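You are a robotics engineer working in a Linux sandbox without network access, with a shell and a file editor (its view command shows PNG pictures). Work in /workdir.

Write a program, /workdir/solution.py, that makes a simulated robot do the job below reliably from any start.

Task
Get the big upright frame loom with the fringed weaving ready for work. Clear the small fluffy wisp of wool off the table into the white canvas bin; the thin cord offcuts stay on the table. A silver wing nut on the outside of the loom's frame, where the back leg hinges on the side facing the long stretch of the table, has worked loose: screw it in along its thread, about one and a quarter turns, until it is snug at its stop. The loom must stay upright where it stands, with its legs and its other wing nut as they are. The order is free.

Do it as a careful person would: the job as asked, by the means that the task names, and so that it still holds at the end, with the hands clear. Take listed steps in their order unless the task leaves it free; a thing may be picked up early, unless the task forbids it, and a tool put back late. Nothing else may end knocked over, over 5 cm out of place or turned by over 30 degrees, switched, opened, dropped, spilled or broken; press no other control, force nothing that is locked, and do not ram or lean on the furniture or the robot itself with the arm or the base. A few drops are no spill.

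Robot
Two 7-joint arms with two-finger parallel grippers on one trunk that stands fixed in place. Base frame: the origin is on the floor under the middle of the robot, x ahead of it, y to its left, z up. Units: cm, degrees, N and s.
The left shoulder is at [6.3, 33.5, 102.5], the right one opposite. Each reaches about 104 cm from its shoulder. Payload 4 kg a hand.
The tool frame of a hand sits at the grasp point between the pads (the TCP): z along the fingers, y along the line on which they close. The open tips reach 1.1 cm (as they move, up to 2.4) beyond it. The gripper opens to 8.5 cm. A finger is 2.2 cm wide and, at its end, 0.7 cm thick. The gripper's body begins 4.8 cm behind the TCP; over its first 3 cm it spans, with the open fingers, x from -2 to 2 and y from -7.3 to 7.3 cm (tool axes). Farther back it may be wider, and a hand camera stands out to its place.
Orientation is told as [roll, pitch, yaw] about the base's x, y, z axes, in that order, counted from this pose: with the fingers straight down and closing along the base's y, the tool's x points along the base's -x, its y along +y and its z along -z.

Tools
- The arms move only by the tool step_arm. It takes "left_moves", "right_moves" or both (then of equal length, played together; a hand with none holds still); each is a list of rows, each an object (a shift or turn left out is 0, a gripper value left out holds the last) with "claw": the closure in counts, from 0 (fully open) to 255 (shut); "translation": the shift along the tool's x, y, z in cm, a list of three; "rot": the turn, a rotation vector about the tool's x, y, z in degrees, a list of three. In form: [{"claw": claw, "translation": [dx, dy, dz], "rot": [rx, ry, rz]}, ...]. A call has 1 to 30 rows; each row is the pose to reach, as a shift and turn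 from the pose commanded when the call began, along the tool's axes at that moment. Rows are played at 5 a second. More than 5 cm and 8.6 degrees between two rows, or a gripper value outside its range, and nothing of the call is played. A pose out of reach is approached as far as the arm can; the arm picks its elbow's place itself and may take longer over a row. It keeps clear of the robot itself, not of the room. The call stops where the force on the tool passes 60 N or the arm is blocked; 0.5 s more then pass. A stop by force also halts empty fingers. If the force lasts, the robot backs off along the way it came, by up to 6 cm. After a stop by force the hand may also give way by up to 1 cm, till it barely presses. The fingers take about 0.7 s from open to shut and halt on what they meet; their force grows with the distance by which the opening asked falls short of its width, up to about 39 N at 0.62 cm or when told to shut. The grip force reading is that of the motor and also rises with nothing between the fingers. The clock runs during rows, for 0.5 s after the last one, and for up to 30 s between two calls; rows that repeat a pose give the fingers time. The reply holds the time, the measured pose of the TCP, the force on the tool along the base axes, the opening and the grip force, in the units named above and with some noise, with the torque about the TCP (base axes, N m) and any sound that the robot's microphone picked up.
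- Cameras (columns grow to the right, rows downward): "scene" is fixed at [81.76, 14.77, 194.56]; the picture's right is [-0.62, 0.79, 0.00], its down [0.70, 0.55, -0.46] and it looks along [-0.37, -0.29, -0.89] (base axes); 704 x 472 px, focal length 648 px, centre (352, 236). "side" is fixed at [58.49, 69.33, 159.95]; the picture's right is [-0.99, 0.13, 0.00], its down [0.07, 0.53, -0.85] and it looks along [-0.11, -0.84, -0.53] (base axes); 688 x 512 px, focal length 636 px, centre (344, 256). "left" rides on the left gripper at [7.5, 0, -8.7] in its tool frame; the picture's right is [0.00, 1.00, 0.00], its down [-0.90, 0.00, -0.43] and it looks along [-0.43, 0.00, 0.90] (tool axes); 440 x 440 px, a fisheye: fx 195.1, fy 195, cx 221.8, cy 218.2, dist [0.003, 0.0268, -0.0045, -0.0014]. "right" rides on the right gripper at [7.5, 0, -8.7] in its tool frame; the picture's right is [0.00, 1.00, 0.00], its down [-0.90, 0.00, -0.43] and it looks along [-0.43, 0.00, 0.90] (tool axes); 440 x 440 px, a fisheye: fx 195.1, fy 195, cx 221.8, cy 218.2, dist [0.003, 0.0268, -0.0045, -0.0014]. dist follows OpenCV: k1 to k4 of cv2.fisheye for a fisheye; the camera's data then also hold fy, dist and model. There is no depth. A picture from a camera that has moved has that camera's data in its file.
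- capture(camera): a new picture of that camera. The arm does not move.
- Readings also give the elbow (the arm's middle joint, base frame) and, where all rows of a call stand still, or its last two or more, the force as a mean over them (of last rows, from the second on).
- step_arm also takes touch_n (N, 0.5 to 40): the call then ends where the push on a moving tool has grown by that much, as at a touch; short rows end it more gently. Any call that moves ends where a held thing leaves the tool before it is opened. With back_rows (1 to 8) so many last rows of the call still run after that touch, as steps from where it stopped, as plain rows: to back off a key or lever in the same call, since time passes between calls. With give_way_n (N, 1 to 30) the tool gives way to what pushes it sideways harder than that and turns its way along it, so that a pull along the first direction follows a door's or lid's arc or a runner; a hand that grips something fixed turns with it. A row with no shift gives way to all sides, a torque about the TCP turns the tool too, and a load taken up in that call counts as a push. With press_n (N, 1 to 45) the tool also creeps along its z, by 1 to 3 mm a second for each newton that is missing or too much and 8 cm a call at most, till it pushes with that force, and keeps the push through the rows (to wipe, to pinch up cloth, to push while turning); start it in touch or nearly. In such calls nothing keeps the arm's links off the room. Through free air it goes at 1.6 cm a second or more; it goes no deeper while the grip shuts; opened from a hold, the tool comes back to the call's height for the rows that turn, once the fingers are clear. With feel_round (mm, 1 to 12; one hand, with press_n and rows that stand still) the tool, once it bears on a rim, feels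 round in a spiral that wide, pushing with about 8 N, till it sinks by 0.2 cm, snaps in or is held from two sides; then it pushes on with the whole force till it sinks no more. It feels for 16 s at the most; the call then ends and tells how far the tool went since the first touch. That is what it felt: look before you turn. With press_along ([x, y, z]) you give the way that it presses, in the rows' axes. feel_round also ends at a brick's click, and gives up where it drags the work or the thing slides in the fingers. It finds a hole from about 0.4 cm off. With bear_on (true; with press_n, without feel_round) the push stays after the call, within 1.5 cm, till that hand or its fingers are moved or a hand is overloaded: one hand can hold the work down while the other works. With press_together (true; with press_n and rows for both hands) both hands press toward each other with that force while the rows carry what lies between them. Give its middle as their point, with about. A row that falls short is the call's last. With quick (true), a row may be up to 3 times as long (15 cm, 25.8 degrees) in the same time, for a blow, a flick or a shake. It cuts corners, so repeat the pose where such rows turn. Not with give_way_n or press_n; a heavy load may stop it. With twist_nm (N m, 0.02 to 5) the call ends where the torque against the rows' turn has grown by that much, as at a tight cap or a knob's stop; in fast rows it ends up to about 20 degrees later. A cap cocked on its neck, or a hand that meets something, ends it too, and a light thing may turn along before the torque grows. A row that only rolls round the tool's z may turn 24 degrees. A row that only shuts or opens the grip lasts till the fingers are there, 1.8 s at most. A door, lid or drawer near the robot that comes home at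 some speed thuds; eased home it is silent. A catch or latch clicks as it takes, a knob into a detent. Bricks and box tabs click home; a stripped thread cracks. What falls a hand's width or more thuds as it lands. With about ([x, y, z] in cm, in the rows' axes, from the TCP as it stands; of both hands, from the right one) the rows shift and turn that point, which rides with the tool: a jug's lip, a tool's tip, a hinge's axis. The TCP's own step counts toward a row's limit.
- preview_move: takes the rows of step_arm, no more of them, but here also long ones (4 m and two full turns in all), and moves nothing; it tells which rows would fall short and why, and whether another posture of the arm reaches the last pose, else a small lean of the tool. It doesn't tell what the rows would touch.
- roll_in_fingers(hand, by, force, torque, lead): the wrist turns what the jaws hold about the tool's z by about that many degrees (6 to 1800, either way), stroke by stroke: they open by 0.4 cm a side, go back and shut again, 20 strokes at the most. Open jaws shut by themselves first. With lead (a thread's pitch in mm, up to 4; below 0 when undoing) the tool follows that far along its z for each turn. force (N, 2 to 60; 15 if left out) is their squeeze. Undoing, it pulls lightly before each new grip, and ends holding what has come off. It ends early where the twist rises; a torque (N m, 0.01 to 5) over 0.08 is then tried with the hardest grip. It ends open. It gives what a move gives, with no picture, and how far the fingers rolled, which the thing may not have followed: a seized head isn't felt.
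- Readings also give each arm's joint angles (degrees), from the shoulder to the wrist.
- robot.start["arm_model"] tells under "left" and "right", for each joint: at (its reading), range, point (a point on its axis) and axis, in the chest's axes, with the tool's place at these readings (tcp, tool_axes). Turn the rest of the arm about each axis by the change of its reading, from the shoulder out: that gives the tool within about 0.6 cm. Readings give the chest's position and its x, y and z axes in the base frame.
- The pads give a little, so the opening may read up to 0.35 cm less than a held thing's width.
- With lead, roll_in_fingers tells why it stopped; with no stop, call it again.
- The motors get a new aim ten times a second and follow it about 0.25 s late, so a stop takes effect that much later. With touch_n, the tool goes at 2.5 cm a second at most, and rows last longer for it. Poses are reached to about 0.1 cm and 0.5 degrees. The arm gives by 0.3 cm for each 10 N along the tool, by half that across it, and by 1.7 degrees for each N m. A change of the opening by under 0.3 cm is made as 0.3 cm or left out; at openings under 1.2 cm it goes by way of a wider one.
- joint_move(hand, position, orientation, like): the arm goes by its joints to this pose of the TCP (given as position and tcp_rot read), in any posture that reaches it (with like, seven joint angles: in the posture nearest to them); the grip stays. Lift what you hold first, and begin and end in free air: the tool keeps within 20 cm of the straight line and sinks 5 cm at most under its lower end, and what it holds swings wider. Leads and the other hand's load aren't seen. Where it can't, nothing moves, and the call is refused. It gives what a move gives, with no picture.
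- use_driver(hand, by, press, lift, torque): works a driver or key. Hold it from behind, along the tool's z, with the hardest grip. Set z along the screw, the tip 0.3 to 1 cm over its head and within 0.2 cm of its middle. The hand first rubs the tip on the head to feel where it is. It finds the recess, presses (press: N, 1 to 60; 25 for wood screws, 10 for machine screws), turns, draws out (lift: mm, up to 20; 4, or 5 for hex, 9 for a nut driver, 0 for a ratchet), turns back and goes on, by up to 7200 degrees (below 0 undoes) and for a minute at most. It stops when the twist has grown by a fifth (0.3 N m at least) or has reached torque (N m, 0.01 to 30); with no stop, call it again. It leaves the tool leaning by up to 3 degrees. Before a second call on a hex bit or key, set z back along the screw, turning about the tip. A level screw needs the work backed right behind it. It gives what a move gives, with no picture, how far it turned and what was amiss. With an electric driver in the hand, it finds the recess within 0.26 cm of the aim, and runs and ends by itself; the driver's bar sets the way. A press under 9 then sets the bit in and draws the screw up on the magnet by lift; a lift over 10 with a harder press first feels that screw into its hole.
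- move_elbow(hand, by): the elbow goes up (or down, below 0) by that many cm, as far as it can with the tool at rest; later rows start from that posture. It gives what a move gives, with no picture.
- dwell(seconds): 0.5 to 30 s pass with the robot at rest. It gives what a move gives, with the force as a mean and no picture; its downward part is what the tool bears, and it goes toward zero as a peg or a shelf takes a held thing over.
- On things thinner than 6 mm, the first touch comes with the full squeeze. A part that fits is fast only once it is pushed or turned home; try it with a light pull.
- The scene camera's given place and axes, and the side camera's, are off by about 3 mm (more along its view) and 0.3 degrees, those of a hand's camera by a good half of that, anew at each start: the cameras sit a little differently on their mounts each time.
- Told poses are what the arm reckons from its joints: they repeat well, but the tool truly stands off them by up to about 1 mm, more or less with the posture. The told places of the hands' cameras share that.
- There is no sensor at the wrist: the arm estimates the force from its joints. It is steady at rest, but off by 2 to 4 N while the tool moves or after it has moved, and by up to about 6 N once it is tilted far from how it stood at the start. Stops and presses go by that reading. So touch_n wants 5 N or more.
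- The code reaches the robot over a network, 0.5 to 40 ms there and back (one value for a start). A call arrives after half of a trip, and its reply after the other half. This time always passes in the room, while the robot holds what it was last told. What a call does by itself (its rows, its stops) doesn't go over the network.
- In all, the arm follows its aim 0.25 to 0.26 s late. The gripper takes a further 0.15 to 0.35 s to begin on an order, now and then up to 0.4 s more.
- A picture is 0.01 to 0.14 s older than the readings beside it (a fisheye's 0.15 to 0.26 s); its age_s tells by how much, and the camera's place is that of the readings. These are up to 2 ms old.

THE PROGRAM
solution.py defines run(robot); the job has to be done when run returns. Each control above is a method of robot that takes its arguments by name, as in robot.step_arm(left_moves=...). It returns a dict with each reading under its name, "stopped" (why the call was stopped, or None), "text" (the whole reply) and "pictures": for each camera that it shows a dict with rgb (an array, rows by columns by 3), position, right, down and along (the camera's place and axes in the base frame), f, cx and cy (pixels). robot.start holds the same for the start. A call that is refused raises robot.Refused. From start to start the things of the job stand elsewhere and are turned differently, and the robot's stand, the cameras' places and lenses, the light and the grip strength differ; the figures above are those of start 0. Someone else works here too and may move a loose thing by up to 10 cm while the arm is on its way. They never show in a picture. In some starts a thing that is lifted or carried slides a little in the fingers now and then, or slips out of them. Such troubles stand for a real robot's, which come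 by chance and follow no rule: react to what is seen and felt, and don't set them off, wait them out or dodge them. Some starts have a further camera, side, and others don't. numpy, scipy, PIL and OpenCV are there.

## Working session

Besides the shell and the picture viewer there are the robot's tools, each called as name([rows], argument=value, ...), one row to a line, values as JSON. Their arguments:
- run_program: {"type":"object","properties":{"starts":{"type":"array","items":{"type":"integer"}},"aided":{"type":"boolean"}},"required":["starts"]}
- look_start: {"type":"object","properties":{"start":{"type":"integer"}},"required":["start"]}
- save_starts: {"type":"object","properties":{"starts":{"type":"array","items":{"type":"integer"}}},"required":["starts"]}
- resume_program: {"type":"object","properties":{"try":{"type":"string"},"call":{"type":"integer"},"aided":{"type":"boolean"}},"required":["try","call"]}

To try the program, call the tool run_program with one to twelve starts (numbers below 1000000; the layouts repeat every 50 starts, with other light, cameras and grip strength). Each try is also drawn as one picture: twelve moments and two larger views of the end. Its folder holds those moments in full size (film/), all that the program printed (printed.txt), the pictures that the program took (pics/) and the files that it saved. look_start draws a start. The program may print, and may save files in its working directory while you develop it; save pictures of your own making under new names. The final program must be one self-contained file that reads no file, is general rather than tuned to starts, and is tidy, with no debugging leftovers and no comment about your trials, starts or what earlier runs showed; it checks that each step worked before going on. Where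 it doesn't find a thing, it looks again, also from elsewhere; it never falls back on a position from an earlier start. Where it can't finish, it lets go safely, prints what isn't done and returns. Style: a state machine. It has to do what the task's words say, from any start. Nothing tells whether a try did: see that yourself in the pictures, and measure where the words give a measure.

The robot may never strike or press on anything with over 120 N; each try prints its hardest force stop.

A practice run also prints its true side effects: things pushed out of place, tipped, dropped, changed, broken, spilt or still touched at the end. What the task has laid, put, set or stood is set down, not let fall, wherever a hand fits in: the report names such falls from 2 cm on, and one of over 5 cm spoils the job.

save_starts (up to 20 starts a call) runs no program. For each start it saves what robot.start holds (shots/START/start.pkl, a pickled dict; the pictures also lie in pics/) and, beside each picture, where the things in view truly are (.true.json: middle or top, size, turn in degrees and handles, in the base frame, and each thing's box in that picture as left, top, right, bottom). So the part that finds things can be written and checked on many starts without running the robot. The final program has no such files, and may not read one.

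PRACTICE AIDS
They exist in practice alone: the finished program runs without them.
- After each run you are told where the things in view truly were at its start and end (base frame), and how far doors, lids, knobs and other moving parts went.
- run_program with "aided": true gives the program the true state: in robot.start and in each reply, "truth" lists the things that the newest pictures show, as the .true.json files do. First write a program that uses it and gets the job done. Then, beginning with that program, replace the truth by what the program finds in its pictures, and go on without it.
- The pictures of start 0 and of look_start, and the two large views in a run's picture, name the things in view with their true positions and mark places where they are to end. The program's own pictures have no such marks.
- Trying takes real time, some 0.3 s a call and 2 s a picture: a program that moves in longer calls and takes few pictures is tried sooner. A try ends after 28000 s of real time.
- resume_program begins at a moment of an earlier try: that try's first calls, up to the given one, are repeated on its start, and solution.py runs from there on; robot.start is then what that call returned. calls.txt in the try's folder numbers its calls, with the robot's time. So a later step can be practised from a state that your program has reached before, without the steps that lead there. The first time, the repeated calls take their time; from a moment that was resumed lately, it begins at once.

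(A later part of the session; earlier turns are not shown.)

```bash
cd /workdir; ls; ls runs | tail -30; cat src/a_geom.py; cat src/c_hand.py
```

```text
H.npy
aid.py
base.py
focus.py
kin.py
lg.sh
lib.py
m_kin.py
mon.py
mont.py
nutx.py
nutx2.py
pics
runs
shots
solution.py
src
start0
sweep.py
t_drag.py
t_grasp.py
t_plan.py
tab.py
wire.py
003_start0
004_start0
005_start0
006_start0
007_start0
007_start1
007_start2
008_start9
009_start7
010_start0
010_start1
011_start13
012_start13
013_start21
014_start0
014_start22
015_start13
016_start13
017_start19
017_start22
017_start23
017_start5
"""Gets the frame loom ready: screws its loose wing nut home and clears the wisp of wool into the bin.

Lengths are in cm and angles in degrees, in the robot's base frame unless a name says otherwise.
"""
import warnings
from dataclasses import dataclass

import cv2
import numpy as np
from scipy import ndimage, optimize
from scipy.spatial.transform import Rotation

TABLE = 75.0
UP = np.array([0.0, 0.0, 1.0])
FINGERS_DOWN = np.diag([-1.0, 1.0, -1.0])


class Trouble(Exception):
    """A step did not work; the message says what is amiss."""


# ---------------------------------------------------------------- geometry

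def unit(v):
    v = np.asarray(v, float)
    return v / (np.linalg.norm(v, axis=-1, keepdims=True) + 1e-12)


def heading(angle):
    """The level unit vector at this angle from the base's x."""
    a = np.radians(angle)
    return np.stack([np.cos(a), np.sin(a), np.zeros_like(a)], -1)


def axes(z, x):
    """The rotation with this z axis whose x axis is nearest to x."""
    z = unit(z)
    x = unit(x - z * np.dot(x, z))
    return np.column_stack([x, np.cross(z, x), z])


def turned(rotvec):
    return Rotation.from_rotvec(rotvec, degrees=True).as_matrix()


def rotvec_of(matrix):
    return Rotation.from_matrix(matrix).as_rotvec(degrees=True)


def rpy_of(matrix):
    with warnings.catch_warnings():
        warnings.simplefilter("ignore")
        return Rotation.from_matrix(matrix @ FINGERS_DOWN.T).as_euler("xyz", degrees=True)


def matrix_of(rpy):
    return Rotation.from_euler("xyz", rpy, degrees=True).as_matrix() @ FINGERS_DOWN


def box(middle, half, turn=np.eye(3)):
    """The signed distance to a box, as a function of points. The other solids work alike."""
    def distance(points):
        d = np.abs((points - middle) @ turn) - half
        return np.linalg.norm(np.maximum(d, 0), axis=-1) + np.minimum(d.max(-1), 0)
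    return distance


def rod(a, b, radius):
    span = b - a

    def distance(points):
        t = np.clip((points - a) @ span / (span @ span + 1e-9), 0, 1)
        return np.linalg.norm(points - a - t[..., None] * span, axis=-1) - radius
    return distance


def tub(middle, yaw, half, corner, top, taper=0.0):
    """An upright solid on the table with a rounded rectangle for its rim, narrower by taper at its foot."""
    flat = turned(UP * yaw)[:2, :2]
    slant = np.cos(np.arctan2(taper, top - TABLE))

    def distance(points):
        above = points[..., 2] - top
        inset = taper * np.clip(-above / (top - TABLE), 0, 1)
        d = np.abs((points[..., :2] - middle[:2]) @ flat) - half + corner + inset[..., None]
        side = slant * (np.linalg.norm(np.maximum(d, 0), axis=-1) + np.minimum(d.max(-1), 0) - corner)
        return np.hypot(np.maximum(side, 0), np.maximum(above, 0)) + np.minimum(np.maximum(side, above), 0)
    return distance


# ---------------------------------------------------------------- driving a hand

class Hand:
    """One arm of the robot; keeps its last readings and the pose it was told to take."""

    def __init__(self, robot, name):
        self.robot, self.name = robot, name
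        self.chain = Chain(robot.start, name)
        self.reply = robot.start
        self.aim, self.aim_turn = self.position, self.turn

    def read(self, what):
        return np.array(self.reply[f"{self.name}_{what}"], float)

    @property
    def position(self):
        return self.read("position")

    @property
    def turn(self):
        return matrix_of(self.read("tcp_rot"))

    @property
    def joints(self):
        return self.read("joint angles")

    @property
    def opening(self):
        return float(self.read("width"))

    def _arrive(self, reply, position, turn):
        """Notes a move's reply and tells whether the move got to its end."""
        self.reply = reply
        arrived = not reply["stopped"] and np.linalg.norm(self.position - position) < 1.5
        self.aim, self.aim_turn = (position, turn) if arrived else (self.position, self.turn)
        return arrived

    def follow(self, poses, claw=None, stride=2.0, swing=8.0, **guards):
        """Takes the tool through the poses on straight lines; False if it was stopped."""
        path, (position, turn) = [], (self.aim, self.aim_turn)
        for next_position, next_turn in poses:
            shift, rotvec = next_position - position, rotvec_of(next_turn @ turn.T)
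            rows = int(np.ceil(max(np.linalg.norm(shift) / stride - 0.1, np.linalg.norm(rotvec) / swing, 1)))
            path += [(position + shift * k / rows, turned(rotvec * k / rows) @ turn) for k in range(1, rows + 1)]
            position, turn = next_position, next_turn
        for first in range(0, len(path), 20):
            part = path[first:first + 20]
            moves = [{"translation": ((p - self.aim) @ self.aim_turn).tolist(),
                      "rot": rotvec_of(self.aim_turn.T @ t).tolist(),
                      **({} if claw is None else {"claw": claw})} for p, t in part]
            if not self._arrive(self.robot.step_arm(**{f"{self.name}_moves": moves}, **guards), *part[-1]):
                return False
        return True

    def move(self, position=None, turn=None, **how):
        return self.follow([(self.aim if position is None else position,
                             self.aim_turn if turn is None else turn)], **how)

    def swing_to(self, q):
        """Goes straight by the joints, in pieces short enough to leave the arm no other way."""
        start = self.joints
        pieces = int(np.ceil(np.abs((q - start)[:6]).max() / 40 + 1e-6))
        for k in range(1, pieces + 1):
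            posture = start + (q - start) * k / pieces
            position, turn = (x[0] for x in self.chain.forward(posture[None])[:2])
            try:
                reply = self.robot.joint_move(hand=self.name, position=position.tolist(),
                                              orientation=rpy_of(turn).tolist(), like=posture.tolist())
            except self.robot.Refused as refusal:
                raise Trouble(f"the {self.name} arm cannot go there ({refusal})") from None
            if not self._arrive(reply, position, turn):
                raise Trouble(f"the {self.name} arm was stopped on its way")

    def set_claw(self, counts):
        self.move(claw=counts)

    def wait(self, seconds=0.5):
        self.reply = self.robot.dwell(seconds=seconds)

    def look(self):
        self.wait()
        return Camera(self.robot.capture(camera=self.name)["pictures"][self.name])
```

```bash
cd /workdir; cat src/b_arm.py
```

```text
# ---------------------------------------------------------------- the arm's model

def tip_reach(opening):
    """How far the finger tips reach beyond the TCP."""
    return 1.1 + 0.93 * (np.sqrt(5.715 ** 2 - (opening / 2 - 0.49) ** 2) - 4.3)


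def claw_for(opening):
    return int(np.interp(opening, [0, 0.6, 1.8, 3.5, 5.2, 6.9, 8.5], [255, 240, 200, 150, 100, 50, 0]))


def hand_balls(opening):
    """Balls (x, y, z, radius in the tool frame) that cover a hand with its cameras, for each opening."""
    half, tip = opening / 2, tip_reach(opening)
    joint_y = np.interp(half, [0, 2.1, 4.25], [5.55, 6.1, 6.2])
    joint_z = np.interp(half, [0, 2.1, 4.25], [-6.4, -7.4, -8.75])
    balls = [(0, 0, z, 4.0) for z in (-10, -13, -16, -19, -22, -25)]
    balls += [(-3.2, 0, -10.3, 2.4), (5, 0, -11, 2.3), (5.3, 0, -15.5, 2.8)]
    for side in (-1, 1):
        for x in (-0.55, 0.55):
            balls += [(x, side * (half + out), tip - back, radius) for out, back, radius in
                      ((0.35, 0.6, 0.7), (0.5, 1.9, 0.8), (1.0, 3.5, 1.05), (2.3, 5.1, 1.1))]
        balls += [(0, side * (half + 2.4 + joint_y) / 2, (tip - 5.1 + joint_z) / 2, 1.4),
                  (0, side * joint_y, joint_z, 1.5), (0, side * (half / 2 + 1), tip / 2 - 5.9, 2.2),
                  (0, side * 3.6, -8.3, 2.1), (7.6, side * 0.6, -9.7, 2.6), (5.6, side * 2.4, -16, 2.6)]
    return np.stack([np.stack(np.broadcast_arrays(opening, *ball)[1:], -1) for ball in balls], -2)


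class Chain:
    """The kinematics of one arm, worked out for many postures (rows of joint angles) at once."""

    def __init__(self, start, hand):
        model = start["arm_model"][hand]
        chest, origin = np.array(start["chest axes"]).T, np.array(start["chest position"])
        self.rest = np.array(model["at"])
        self.low, self.high = np.array(model["range"]).T + np.array([[6, 6, 6, 11, 6, 6, 6], [-6] * 7])
        self.points = np.array(model["point"]) @ chest.T + origin
        self.axes = unit(np.array(model["axis"]) @ chest.T)
        self.tcp = chest @ model["tcp"] + origin
        self.tool = chest @ np.array(model["tool_axes"]).T

    def forward(self, q):
        """The TCP, the tool's axes, and a point on each joint's axis with that axis."""
        turn, shift = np.tile(np.eye(3), (len(q), 1, 1)), np.zeros((len(q), 3))
        points, joint_axes = np.empty((len(q), 7, 3)), np.empty((len(q), 7, 3))
        for i, (point, axis) in enumerate(zip(self.points, self.axes)):
            points[:, i], joint_axes[:, i] = turn @ point + shift, turn @ axis
            turn = turn @ turned((q[:, i, None] - self.rest[i]) * axis)
            shift = points[:, i] - turn @ point
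        return turn @ self.tcp + shift, turn @ self.tool, points, joint_axes

    def nudge(self, q, jacobian, error):
        """The least change of the joints that makes up for an error."""
        gram = jacobian.transpose(0, 2, 1) @ jacobian + 4 * np.eye(error.shape[1])
        step = np.degrees(jacobian @ np.linalg.solve(gram, error[..., None]))[..., 0]
        step *= np.minimum(1, 22 / (np.abs(step).max(1, keepdims=True) + 1e-9))
        return np.clip(q + step, self.low, self.high)

    def inverse(self, position, turn, q, rounds=40):
        """The postures that reach a pose from q on, and by how much each misses it."""
        for left in range(rounds, -1, -1):
            tcp, tool, points, joint_axes = self.forward(q)
            error = np.c_[position - tcp, 20 * np.radians(rotvec_of(turn @ tool.transpose(0, 2, 1)))]
            if left:
                jacobian = np.concatenate([np.cross(joint_axes, tcp[:, None] - points), 20 * joint_axes], -1)
                q = self.nudge(q, jacobian, error)
        return q, np.linalg.norm(error, axis=1)

    def body(self, q, opening):
        """The centres and radii of balls that cover the hand and the arm."""
        tcp, tool, points, joint_axes = self.forward(q)
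        hand = hand_balls(np.broadcast_to(opening, len(q)))
        shoulder, elbow, wrist = (points[:, i, None] for i in (1, 3, 5))
        share = np.linspace(0.12, 0.88, 7)[:, None]
        both = np.array([[-1.0], [1.0]])
        centres = [tcp[:, None] + hand[..., :3] @ tool.transpose(0, 2, 1),
                   shoulder + (0.3 + 0.7 * share) * (elbow - shoulder), elbow + 1.5 * both * joint_axes[:, 3, None],
                   elbow + share * (wrist - elbow), wrist + 1.2 * both * joint_axes[:, 5, None]]
        return np.concatenate(centres, 1), np.r_[hand[0, :, 3], [5.0] * 7, 5.3, 5.3, [4.4] * 9]


def lowest_edge(tool, opening):
    """Where the lowest edge of the finger tips lies, from the TCP."""
    opening = np.asarray(opening)[..., None]
    return (tool[..., 2] * tip_reach(opening) - tool[..., 0] * 1.1 * np.clip(8 * tool[..., 2:, 0], -1, 1)
            - tool[..., 1] * (opening / 2 + 0.6) * np.sign(tool[..., 2:, 1]))


@dataclass
class Reach:
    """A planned contact with the wisp: postures from free air down to it, and from there out again."""
    way_in: np.ndarray
    way_out: np.ndarray
    opening: float
    drags: bool


class Planner:
    """Finds postures and ways for one arm that keep clear of the given solids."""

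    def __init__(self, chain, solids):
        self.chain, self.solids = chain, solids
        self.dice = np.random.default_rng(0)

    def gap(self, points):
        return np.min([solid(points) for solid in self.solids], 0)

    def room(self, q, opening=8.5):
        """The least gap between the arm and anything else; only the fingers may come near the table."""
        centres, radii = self.chain.body(q, opening)
        over_table = np.where(radii > 1.3, centres[..., 2] - TABLE, np.inf)
        return (np.minimum(self.gap(centres), over_table) - radii).min(1)

    def room_between(self, a, b, opening=8.5, steps=16):
        """The least gap on each straight line of the joints from a to b."""
        a, b = np.broadcast_arrays(np.atleast_2d(a), np.atleast_2d(b))
        line = a + np.linspace(0, 1, steps + 1)[1:, None, None] * (b - a)
        return self.room(line.reshape(-1, 7), opening).reshape(steps, -1).min(0)

    def route(self, a, b, opening=8.5):
        """Postures after a, ending with b, between which the joints can go straight."""
        wanted = min(6.0, self.room(np.array([a, b]), opening).min() - 1.0)
        if self.room_between(a, b, opening, 40)[0] >= wanted:
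            return [b]
        for spread in (15, 30, 50):
            via = a + self.dice.uniform(0.2, 0.8, (150, 1)) * (b - a) + self.dice.normal(0, spread, (150, 7))
            via = np.clip(via, self.chain.low, self.chain.high)
            room = np.minimum(self.room_between(a, via, opening), self.room_between(via, b, opening))
            length = np.linalg.norm(via - a, axis=1) + np.linalg.norm(via - b, axis=1)
            if room.max() >= wanted:
                return [via[np.argmin(np.where(room >= wanted, length, np.inf))], b]
        raise Trouble("the arm finds no free way")

    def _bring(self, q, target, offset_of, rounds):
        """Changes the postures the least so that a point of the hand comes to the target."""
        for left in range(rounds, -1, -1):
            tcp, tool, points, joint_axes = self.chain.forward(q)
            point = tcp + offset_of(tool)
            if left:
                q = self.chain.nudge(q, np.cross(joint_axes, point[:, None] - points), target - point)
        return q, np.linalg.norm(target - point, axis=1), tool

    def _ease(self, q, opening, miss, tool):
        """The merit of postures for their room, their reach and an unstrained wrist."""
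        room = self.room(q, opening)
        tilt = np.degrees(np.arccos(np.clip(-tool[:, 2, 2], -1, 1)))
        return (np.minimum(room, 1.2) + np.minimum(room - 0.5, 0) + 0.3 * np.clip(room - 1.2, 0, 2)
                - 5 * np.maximum(miss - 0.1, 0) - 0.5 * (tilt / 60) ** 2
                - 0.1 * np.maximum(-30 - q[:, 5], 0) - 0.1 * np.maximum(np.abs(q[:, 4]) - 125, 0))

    def _rate_grips(self, genes, wisp, rounds):
        """A good grip closes level and across the wisp's middle, with the finger tips just above the table."""
        opening, shift, aside = np.clip(genes[:, :3], [4.6, -2.4, -2], [8.4, 2.4, 2]).T
        along = heading(wisp.yaw)

        def pinch(tool):
            between = tool[..., 2] * (tip_reach(opening) - 0.9)[:, None] + tool[..., 1] * aside[:, None]
            return np.c_[between[:, :2], lowest_edge(tool, opening)[:, 2]]

        spot = np.r_[wisp.middle[:2], TABLE + 0.25] + shift[:, None] * along
        q, miss, tool = self._bring(genes[:, 3:], spot, pinch, rounds)
        slope = np.degrees(np.arcsin(np.clip(np.abs(tool[:, 2, 1]), 0, 1)))
        closing = unit(tool[..., 1] * [1, 1, 0])
        skew = np.degrees(np.arcsin(np.clip(np.abs(closing @ along), 0, 1)))
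        outline = heading(np.arange(0, 360, 10)) * WISP_HALF @ turned(UP * wisp.yaw).T - shift[:, None, None] * along
        across = np.einsum("nki,ni->nk", outline, closing) + aside[:, None]
        beside = np.einsum("nki,ni->nk", outline, np.cross(closing, UP))
        play = opening / 2 - np.where(np.abs(beside) < 1.5, np.abs(across), 0).max(1)
        merit = (self._ease(q, opening, miss, tool) - 1.5 * np.maximum(0.7 - play, 0) - 0.5 * (slope / 10) ** 2
                 - np.interp(skew, [0, 30, 50, 65], [0, 0.1, 0.4, 1.1])
                 - 0.5 * (shift / 2) ** 2 - 0.05 * opening - 0.2 * np.abs(aside))
        return np.c_[merit, opening, shift, aside, q]

    def _rate_presses(self, genes, wisp, rounds):
        """A press only needs one finger tip sunk into the top of the wisp."""
        opening, shift, aside = np.clip(genes[:, :3], [0, -1.5, 0], [8.4, 1.5, 0]).T
        spot = np.r_[wisp.middle[:2], TABLE + 1.3] + shift[:, None] * heading(wisp.yaw)
        q, miss, tool = self._bring(genes[:, 3:], spot, lambda tool: lowest_edge(tool, opening), rounds)
        level = np.maximum(0.15 - np.abs(tool[:, 2, 1]), 0)
        return np.c_[self._ease(q, opening, miss, tool) - 0.15 * shift ** 2 - 10 * level, opening, shift, aside, q]

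    def _breed(self, rate, wisp, tribes=18, count=70, keep=8):
        """Breeds contacts in separate tribes, each beginning with its own roll of the wrist.

        A row holds the merit, the opening, the shifts along and across the wisp, and the posture.
        """
        reach = wisp.middle - self.chain.points[1]
        bearing = np.degrees(np.arctan2(reach[1], reach[0])) * self.chain.axes[0, 2]
        genes = self.dice.uniform(-1, 1, (tribes, 3 * count, 10)) * [1.5, 2, 0.8, 20, 25, 120, 25, 100, 40, 10]
        genes += [6.8, 0, 0, bearing, 80, 0, 40, 0, 60, 0]
        genes[..., 9] += np.linspace(-160, 160, tribes)[:, None]
        pool = np.empty((tribes, 0, 11))
        for generation in range(40):
            rated = rate(genes.reshape(-1, 10), wisp, 3 if generation else 12)
            pool = np.concatenate([pool, rated.reshape(tribes, -1, 11)], 1)
            pool = np.take_along_axis(pool, np.argsort(-pool[..., :1], 1)[:, :keep], 1)
            genes = pool[:, self.dice.integers(keep, size=count), 1:]
            vigour = 0.95 ** generation * self.dice.uniform(0.1, 1, (tribes, count, 1))
            genes += vigour * self.dice.normal(size=genes.shape) * [1.2, 1.2, 0.7, 6, 6, 20, 12, 20, 14, 18]
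        return pool.reshape(-1, 11)

    def _grow(self, contacts, lookout, flat_steps=0, beam=60, children=14, stride=2.0):
        """Grows ways from the contacts, in strides of the tool, till the joints can go straight to the lookout.

        The first flat_steps keep the finger tip at its height; the next two only lift the tool.
        """
        ways, opening, cost = contacts[:, None, 4:], contacts[:, 1], -8 * contacts[:, 0]
        goal = self.chain.forward(lookout[None])[0]
        motion = np.zeros((len(contacts), 6))
        for step in range(-flat_steps, 30):
            ways, opening, cost, before = (np.repeat(x, children, 0) for x in (ways, opening, cost, motion))
            tcp, tool = self.chain.forward(ways[:, -1])[:2]
            motion = before + self.dice.normal(size=before.shape) * [0.4, 0.4, 0.4, 1.8, 1.8, 1.8]
            if step < 0:
                motion[:, 2] = 0
            elif step < 2:
                lift = motion[:, :3] + (UP - tool[..., 2]) * (0.2 if step else 0.7)
                motion = np.c_[lift - tool[..., 1] * np.sum(lift * tool[..., 1], 1, keepdims=True), 0 * lift]
            motion = np.c_[unit(motion[:, :3]), np.clip(motion[:, 3:], -4, 4)]
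            next_tool = turned(motion[:, 3:]) @ tool
            tip = tcp + lowest_edge(tool, opening) + stride * motion[:, :3]
            target = tip - lowest_edge(next_tool, opening)
            q, miss = self.chain.inverse(target, next_tool, ways[:, -1], 4)
            room = self.room(q, opening)
            cost = (cost + 3 * np.maximum(np.clip(1.4 + 0.2 * step, 1.4, 4.5) - room, 0) ** 2
                    + 25 * np.maximum(0.9 - room, 0) + 30 * np.maximum(miss - 0.1, 0)
                    + (4.0 if step < 0 else 0.6) * np.sum((motion - before)[:, :3] ** 2, 1)
                    + 0.004 * np.sum((q - ways[:, -1]) ** 2, 1))
            if step < 0:
                ahead = -3 * self.openness(tip)
                cost += 0.3 * ahead + 5 * np.maximum(3.5 - self.gap(tip), 0)
            else:
                ahead = 0.4 * np.linalg.norm(target - goal, axis=1) - 1.2 * np.minimum(room, 6)
                cost += 8 * np.maximum(TABLE + min(1.3 + 1.0 * step, 2.6 + 0.3 * step) - tip[:, 2], 0)
            keep = np.argsort(cost + ahead)[:beam]
            ways = np.concatenate([ways, q[:, None]], 1)[keep]
            opening, cost, motion = opening[keep], cost[keep], motion[keep]
            if step >= 5 and room[keep[0]] > 4.5 and self.room_between(ways[0, -1], lookout, opening[0])[0] > 4:
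                return ways[0], opening[0]
        raise Trouble("the arm finds no way to the wisp")

    def openness(self, spots):
        """How freely a hand that leans back toward its shoulder could stand on these spots of the table."""
        back = (self.chain.points[1] - spots) * [1, 1, 0]
        far = np.maximum(np.linalg.norm(back, axis=1) - 70, 0)
        lean = unit((0.3 + far / 30)[:, None] * unit(back) + UP)
        gap = self.gap(spots[:, None] + lean[:, None] * np.arange(4.0, 17, 3)[:, None]).min(1)
        return np.minimum(gap, 9) - 0.2 * far

    def reach(self, wisp, lookout, may_drag):
        """Plans a grip on the wisp or, where no grip is good, a drag that takes it into the open."""
        grips = self._breed(self._rate_grips, wisp)
        self.best = grips[:, 0].max()
        if grips[:, 0].max() > -1.4 or not may_drag:
            way, opening = self._grow(grips, lookout)
            return Reach(way[::-1], way, opening, False)
        way_out, opening = self._grow(self._breed(self._rate_presses, wisp), lookout, flat_steps=4)
        way, _ = self._grow(np.tile(np.r_[0, opening, 0, 0, way_out[0]], (40, 1)), lookout)
        return Reach(way[::-1], way_out, opening, True)
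```

```bash
cd /workdir; cat aid.py; cat /tmp/e.py; cat lib.py; cat mon.py; cat lg.sh; cat t_plan.py
```

```text
WISP_HALF=np.array([3.8,1.9,1.15])
Camera=dict
LOG=open('log.txt','w');np.set_printoptions(precision=1,suppress=True,linewidth=200)
def log(*a): print(*a,file=LOG,flush=True)
def thing(r,name):
    t=[t for t in r['truth'] if t['name']==name];return t[0] if t else None
U=np.array([np.sin(np.radians(24)),0,np.cos(np.radians(24))]);N=np.array([-U[2],0,U[0]]);A=np.array
def room(nut):
    n=nut*[1,1,0]
    return dict(frame=box(nut+U*-11.5+[0,-23.2,0],[1.9,22.3,30],axes(U,N)),weave=box(nut+U*-20+[0,-23.2,0]+N*2,[3,19,21],axes(U,N)),
      leg=box(nut+N[[2,1,0]]*20+[0,-.6,0],[.9,.6,21.4],axes(N[[2,1,0]],UP)),nut=rod(nut,nut+[0,1.2,0],1.5),
      bin=tub(n+[-4.3,32.1,0],0,A([10.9,13.1]),3,98),spool=tub(n+[-13.8,12,0],0,4.1,4.1,90),ball=rod(n+[27.1,10.4,80.7],n+[27.1,10.4,80.7],6),
      round=tub(n+[30.3,40.8,0],0,20,20,112),square=tub(n+[30.8,-38.8,0],0,A([17.5,23.5]),3,98.5,5.5),plate=box(A([5,0,87]),[11,42,3]))
from types import SimpleNamespace as NS
def run(robot):
    r=robot.start;nut=A(thing(r,'left wing nut')['pivot']);n=nut*[1,1,0];S=room(nut)
    L,H=Hand(robot,'left'),Hand(robot,'right');last=[thing(r,'wisp of wool')]
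    def st(tag):
        stop=H.reply['stopped'];H.wait();c=robot.capture(camera='right');w=thing(c,'wisp of wool');b=thing(c,'ball of cotton rope')
        if w: last[0]=w
        log(tag,(stop or '')[:50],H.position-n,'F',H.read('wrist_force'),'w',H.opening,w and (A(w['centre'])-n,w['yaw'],w['tilt']),b and b['centre'][1]-n[1]-10.4>.15 and (A(b['centre'])-n,b['yaw'],b['tilt']) or '')
        if b: S['ball']=rod(A(b['centre']),A(b['centre']),6)
    q=L.joints;q[0]-=75;L.swing_to(q)
    pl=Planner(H.chain,list(S.values()))
    q,e=H.chain.inverse(n+[8,15,110],axes([.5,-.05,-.85],UP),A([[58,51,71,45,-39,77,-20.]]));lo=q[0]
    for k in range(6):
        for q in pl.route(H.joints,lo): H.swing_to(q)
        st('lookout');w=last[0];pl.solids=list(S.values())
        g=pl.reach(NS(middle=A(w['centre']),yaw=w['yaw']),lo,k<3)
        P,T=H.chain.forward(g.way_in)[:2];poses=list(zip(P,T));R=T[-1]
        log('plan m%.1f room %.1f w%.1f drag'%(pl.best,pl.room(g.way_in,g.opening).min(),g.opening),g.drags,'sl%.0f sk%.0f'%(np.degrees(np.arcsin(abs(R[2,1]))),np.degrees(np.arcsin(abs(unit(R[:2,1])@heading(w['yaw'])[:2])))))
        H.set_claw(claw_for(g.opening));H.swing_to(g.way_in[0])
        if not H.follow(poses[1:-3],touch_n=12): st('BUMP')
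        H.wait();H.follow(poses[-3:],stride=1,touch_n=12);st('down')
        out=list(zip(*H.chain.forward(g.way_out)[:2]))[1:]
        if g.drags:
            H.follow(out[:4],stride=1);st('dragged');H.follow(out[4:]);continue
        p0=H.aim
        def at(w):
            p=p0-R[:,2]*(tip_reach(w)-tip_reach(g.opening));p[2]=TABLE+.15-lowest_edge(R,w)[2];return p
        for w in np.linspace(g.opening,3.4,int((g.opening-3.4)/1.3)+2)[1:]: H.move(at(w),claw=claw_for(w))
        H.move(at(2.6),claw=255);H.set_claw(255);st('shut')
        if H.opening<.8: H.move(H.aim+UP*.8,claw=claw_for(min(g.opening,5)))
        H.follow(out);st('out')
        if .8<H.opening<4.4 and H.read('grasp_force')>10: break
    else: return
    R=axes(-UP,[0,1,0]);top=n+[-4.3,32.8,106]
    q,e=H.chain.inverse(top,R,lo[None])
    for q in pl.route(H.joints,q[0],2): H.swing_to(q)
    H.move(top-UP*9);H.wait();H.move(top-UP*18,stride=.4,touch_n=6);st('touch')
    H.move(H.aim+UP*.3);H.set_claw(claw_for(min(8.4,H.opening*2.3+1)));st('open');H.move(top);H.wait(2);st('up')
import pickle,json,glob,numpy as np,cv2
def load(s):
    d=pickle.load(open(f'/workdir/shots/{s}/start.pkl','rb'))
    T={}
    for f in glob.glob(f'/workdir/shots/{s}/pics/*.true.json'):
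        for t in json.load(open(f))['things']: T.setdefault(t['name'],t)
    return d,T
def project(c,P):
    P=np.asarray(P,float); d=P-np.asarray(c['position'])
    x=d@np.asarray(c['right']);y=d@np.asarray(c['down']);z=d@np.asarray(c['along'])
    if c.get('model')=='fisheye':
        r=np.hypot(x,y)+1e-9; th=np.arctan2(r,z);k=c['dist'];t2=th*th
        td=th*(1+t2*(k[0]+t2*(k[1]+t2*(k[2]+t2*k[3]))))
        return np.stack([c['cx']+c['f']*td*x/r,c['cy']+c['fy']*td*y/r],-1)
    return np.stack([c['cx']+c['f']*x/z,c['cy']+c['f']*y/z],-1)
def ray(c,uv):
    uv=np.asarray(uv,float)
    a=(uv[...,0]-c['cx'])/c['f'];b=(uv[...,1]-c['cy'])/c.get('fy',c['f'])
    if c.get('model')=='fisheye':
        td=np.hypot(a,b)+1e-12;th=td.copy();k=c['dist']
        for _ in range(12):
            t2=th*th; th=td/(1+t2*(k[0]+t2*(k[1]+t2*(k[2]+t2*k[3]))))
        s=np.sin(th)/td; a,b,z=a*s,b*s,np.cos(th)
    else: z=np.ones_like(a)
    v=a[...,None]*np.asarray(c['right'])+b[...,None]*np.asarray(c['down'])+z[...,None]*np.asarray(c['along'])
    return v/np.linalg.norm(v,axis=-1,keepdims=True)
def ortho(c,o,u,v,nu,nv):
    i,j=np.meshgrid(np.arange(nu),np.arange(nv))
    P=np.asarray(o,float)+i[...,None]*np.asarray(u,float)+j[...,None]*np.asarray(v,float)
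    m=project(c,P).astype(np.float32)
    return cv2.remap(c['rgb'],m[...,0],m[...,1],cv2.INTER_CUBIC)
def save(f,rgb): cv2.imwrite(f,np.ascontiguousarray(rgb[:,:,::-1]))
def gam(im,g=0.55): return (255*(im/255.)**g).astype(np.uint8)
def grid(ims,n):
    ims=list(ims)
    while len(ims)%n: ims.append(ims[0]*0)
    return np.vstack([np.hstack(ims[i:i+n]) for i in range(0,len(ims),n)])
def pic(f):
    c=json.load(open(f.replace('.png','.json')));c['rgb']=cv2.imread(f)[:,:,::-1].copy()
    for k in('position','right','down','along'): c[k]=np.array(c[k])
    return c
import sys,glob;sys.path.insert(0,'/workdir')
from lib import *
def mon(fs,n=5,k=1,crop=None,g=.6):
    ims=[]
    for f in fs:
        im=gam(cv2.imread(f)[:,:,::-1],g)
        if crop: im=im[crop[0]:crop[1],crop[2]:crop[3]]
        im=cv2.resize(im,None,fx=k,fy=k,interpolation=cv2.INTER_CUBIC);cv2.putText(im,f.split('/')[-3][-8:]+' '+f.split('/')[-1][:3],(2,12),0,.4,(255,255,0));ims.append(im)
    save('/tmp/a.png',grid(ims,n))
n=$(ls runs|tail -1|cut -c1-3); for d in runs/${1:-$n}_*; do echo "== $d"; sed 's/array//g;s/  */ /g' $d/log.txt; done
import sys,time
from lib import load
exec(open('src/a_geom.py').read());WISP_HALF=np.array([3.8,1.9,1.15]);exec(open('src/b_arm.py').read())
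np.set_printoptions(precision=0,suppress=True,linewidth=170)
U=np.array([np.sin(np.radians(24)),0,np.cos(np.radians(24))]);N=np.array([-U[2],0,U[0]]);A=np.array
def room(nut):
    n=nut*[1,1,0]
    return dict(frame=box(nut+U*-11.5+[0,-23.2,0],[1.9,22.3,30],axes(U,N)),weave=box(nut+U*-20+[0,-23.2,0]+N*2,[3,19,21],axes(U,N)),
      leg=box(nut+N[[2,1,0]]*20+[0,-.6,0],[.9,.6,21.4],axes(N[[2,1,0]],UP)),nut=rod(nut,nut+[0,1.2,0],1.5),
      bin=tub(n+[-4.3,32.1,0],0,A([10.9,13.1]),3,98),spool=tub(n+[-13.8,12,0],0,4.1,4.1,90),ball=rod(n+[27.1,10.4,80.7],n+[27.1,10.4,80.7],6),
      round=tub(n+[30.3,40.8,0],0,20,20,112),square=tub(n+[30.8,-38.8,0],0,A([17.5,23.5]),3,98.5,5.5),plate=box(A([5,0,87]),[11,42,3]))
def lookout(ch,pl,nut):
    R=axes([.5,-.05,-.85],UP);rng=np.random.default_rng(0)
    q,e=ch.inverse(nut*[1,1,0]+[8,15,110],R,A([[45,60,70,70,-60,70,-30.]])+rng.normal(0,8,(20,7)))
    return q[np.argmin(e+np.abs(q[:,2]-70)/1000)]
from types import SimpleNamespace as NS
def desc(ch,g,c,yaw):
    p,R=(x[0] for x in ch.forward(g.way_in[-1:])[:2]);pin=p+R[:,2]*(tip_reach(g.opening)-.9)
    return 'sl%.0f sk%.0f t%.0f sh%.1f'%(np.degrees(np.arcsin(abs(R[2,1]))),np.degrees(np.arcsin(abs(unit(R[:2,1])@heading(yaw)[:2]))),np.degrees(np.arccos(-R[2,2])),(pin-c)@heading(yaw))
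if __name__=='__main__':
  for s in map(int,sys.argv[1:]):
    d,T=load(s);nut=np.array(T['left wing nut']['pivot']);w=T['wisp of wool'];c=np.array(w['centre']);S=room(nut)
    ch=Chain(d,'right');pl=Planner(ch,list(S.values()));lo=lookout(ch,pl,nut)
    try:
      for k in range(3):
        t=time.time();g=pl.reach(NS(middle=c,yaw=w['yaw']),lo,True);f=lambda way,n:' '.join('%.1f'%x for x in pl.room(way,g.opening)[:n])
        print('%2d'%s,'m%.1f %.0fs w%.1f'%(pl.best,time.time()-t,g.opening),f(g.way_in[::-1],5),desc(ch,g,c,w['yaw']),end=' ')
        if not g.drags: print(flush=True);break
        p,R=ch.forward(g.way_out[[0,4]])[:2];dd=np.diff(p+lowest_edge(R,[g.opening]*2),axis=0)[0];print('DRAG',f(g.way_out,8),dd);c=c+dd*.75
    except Trouble as e: print(s,e)
```

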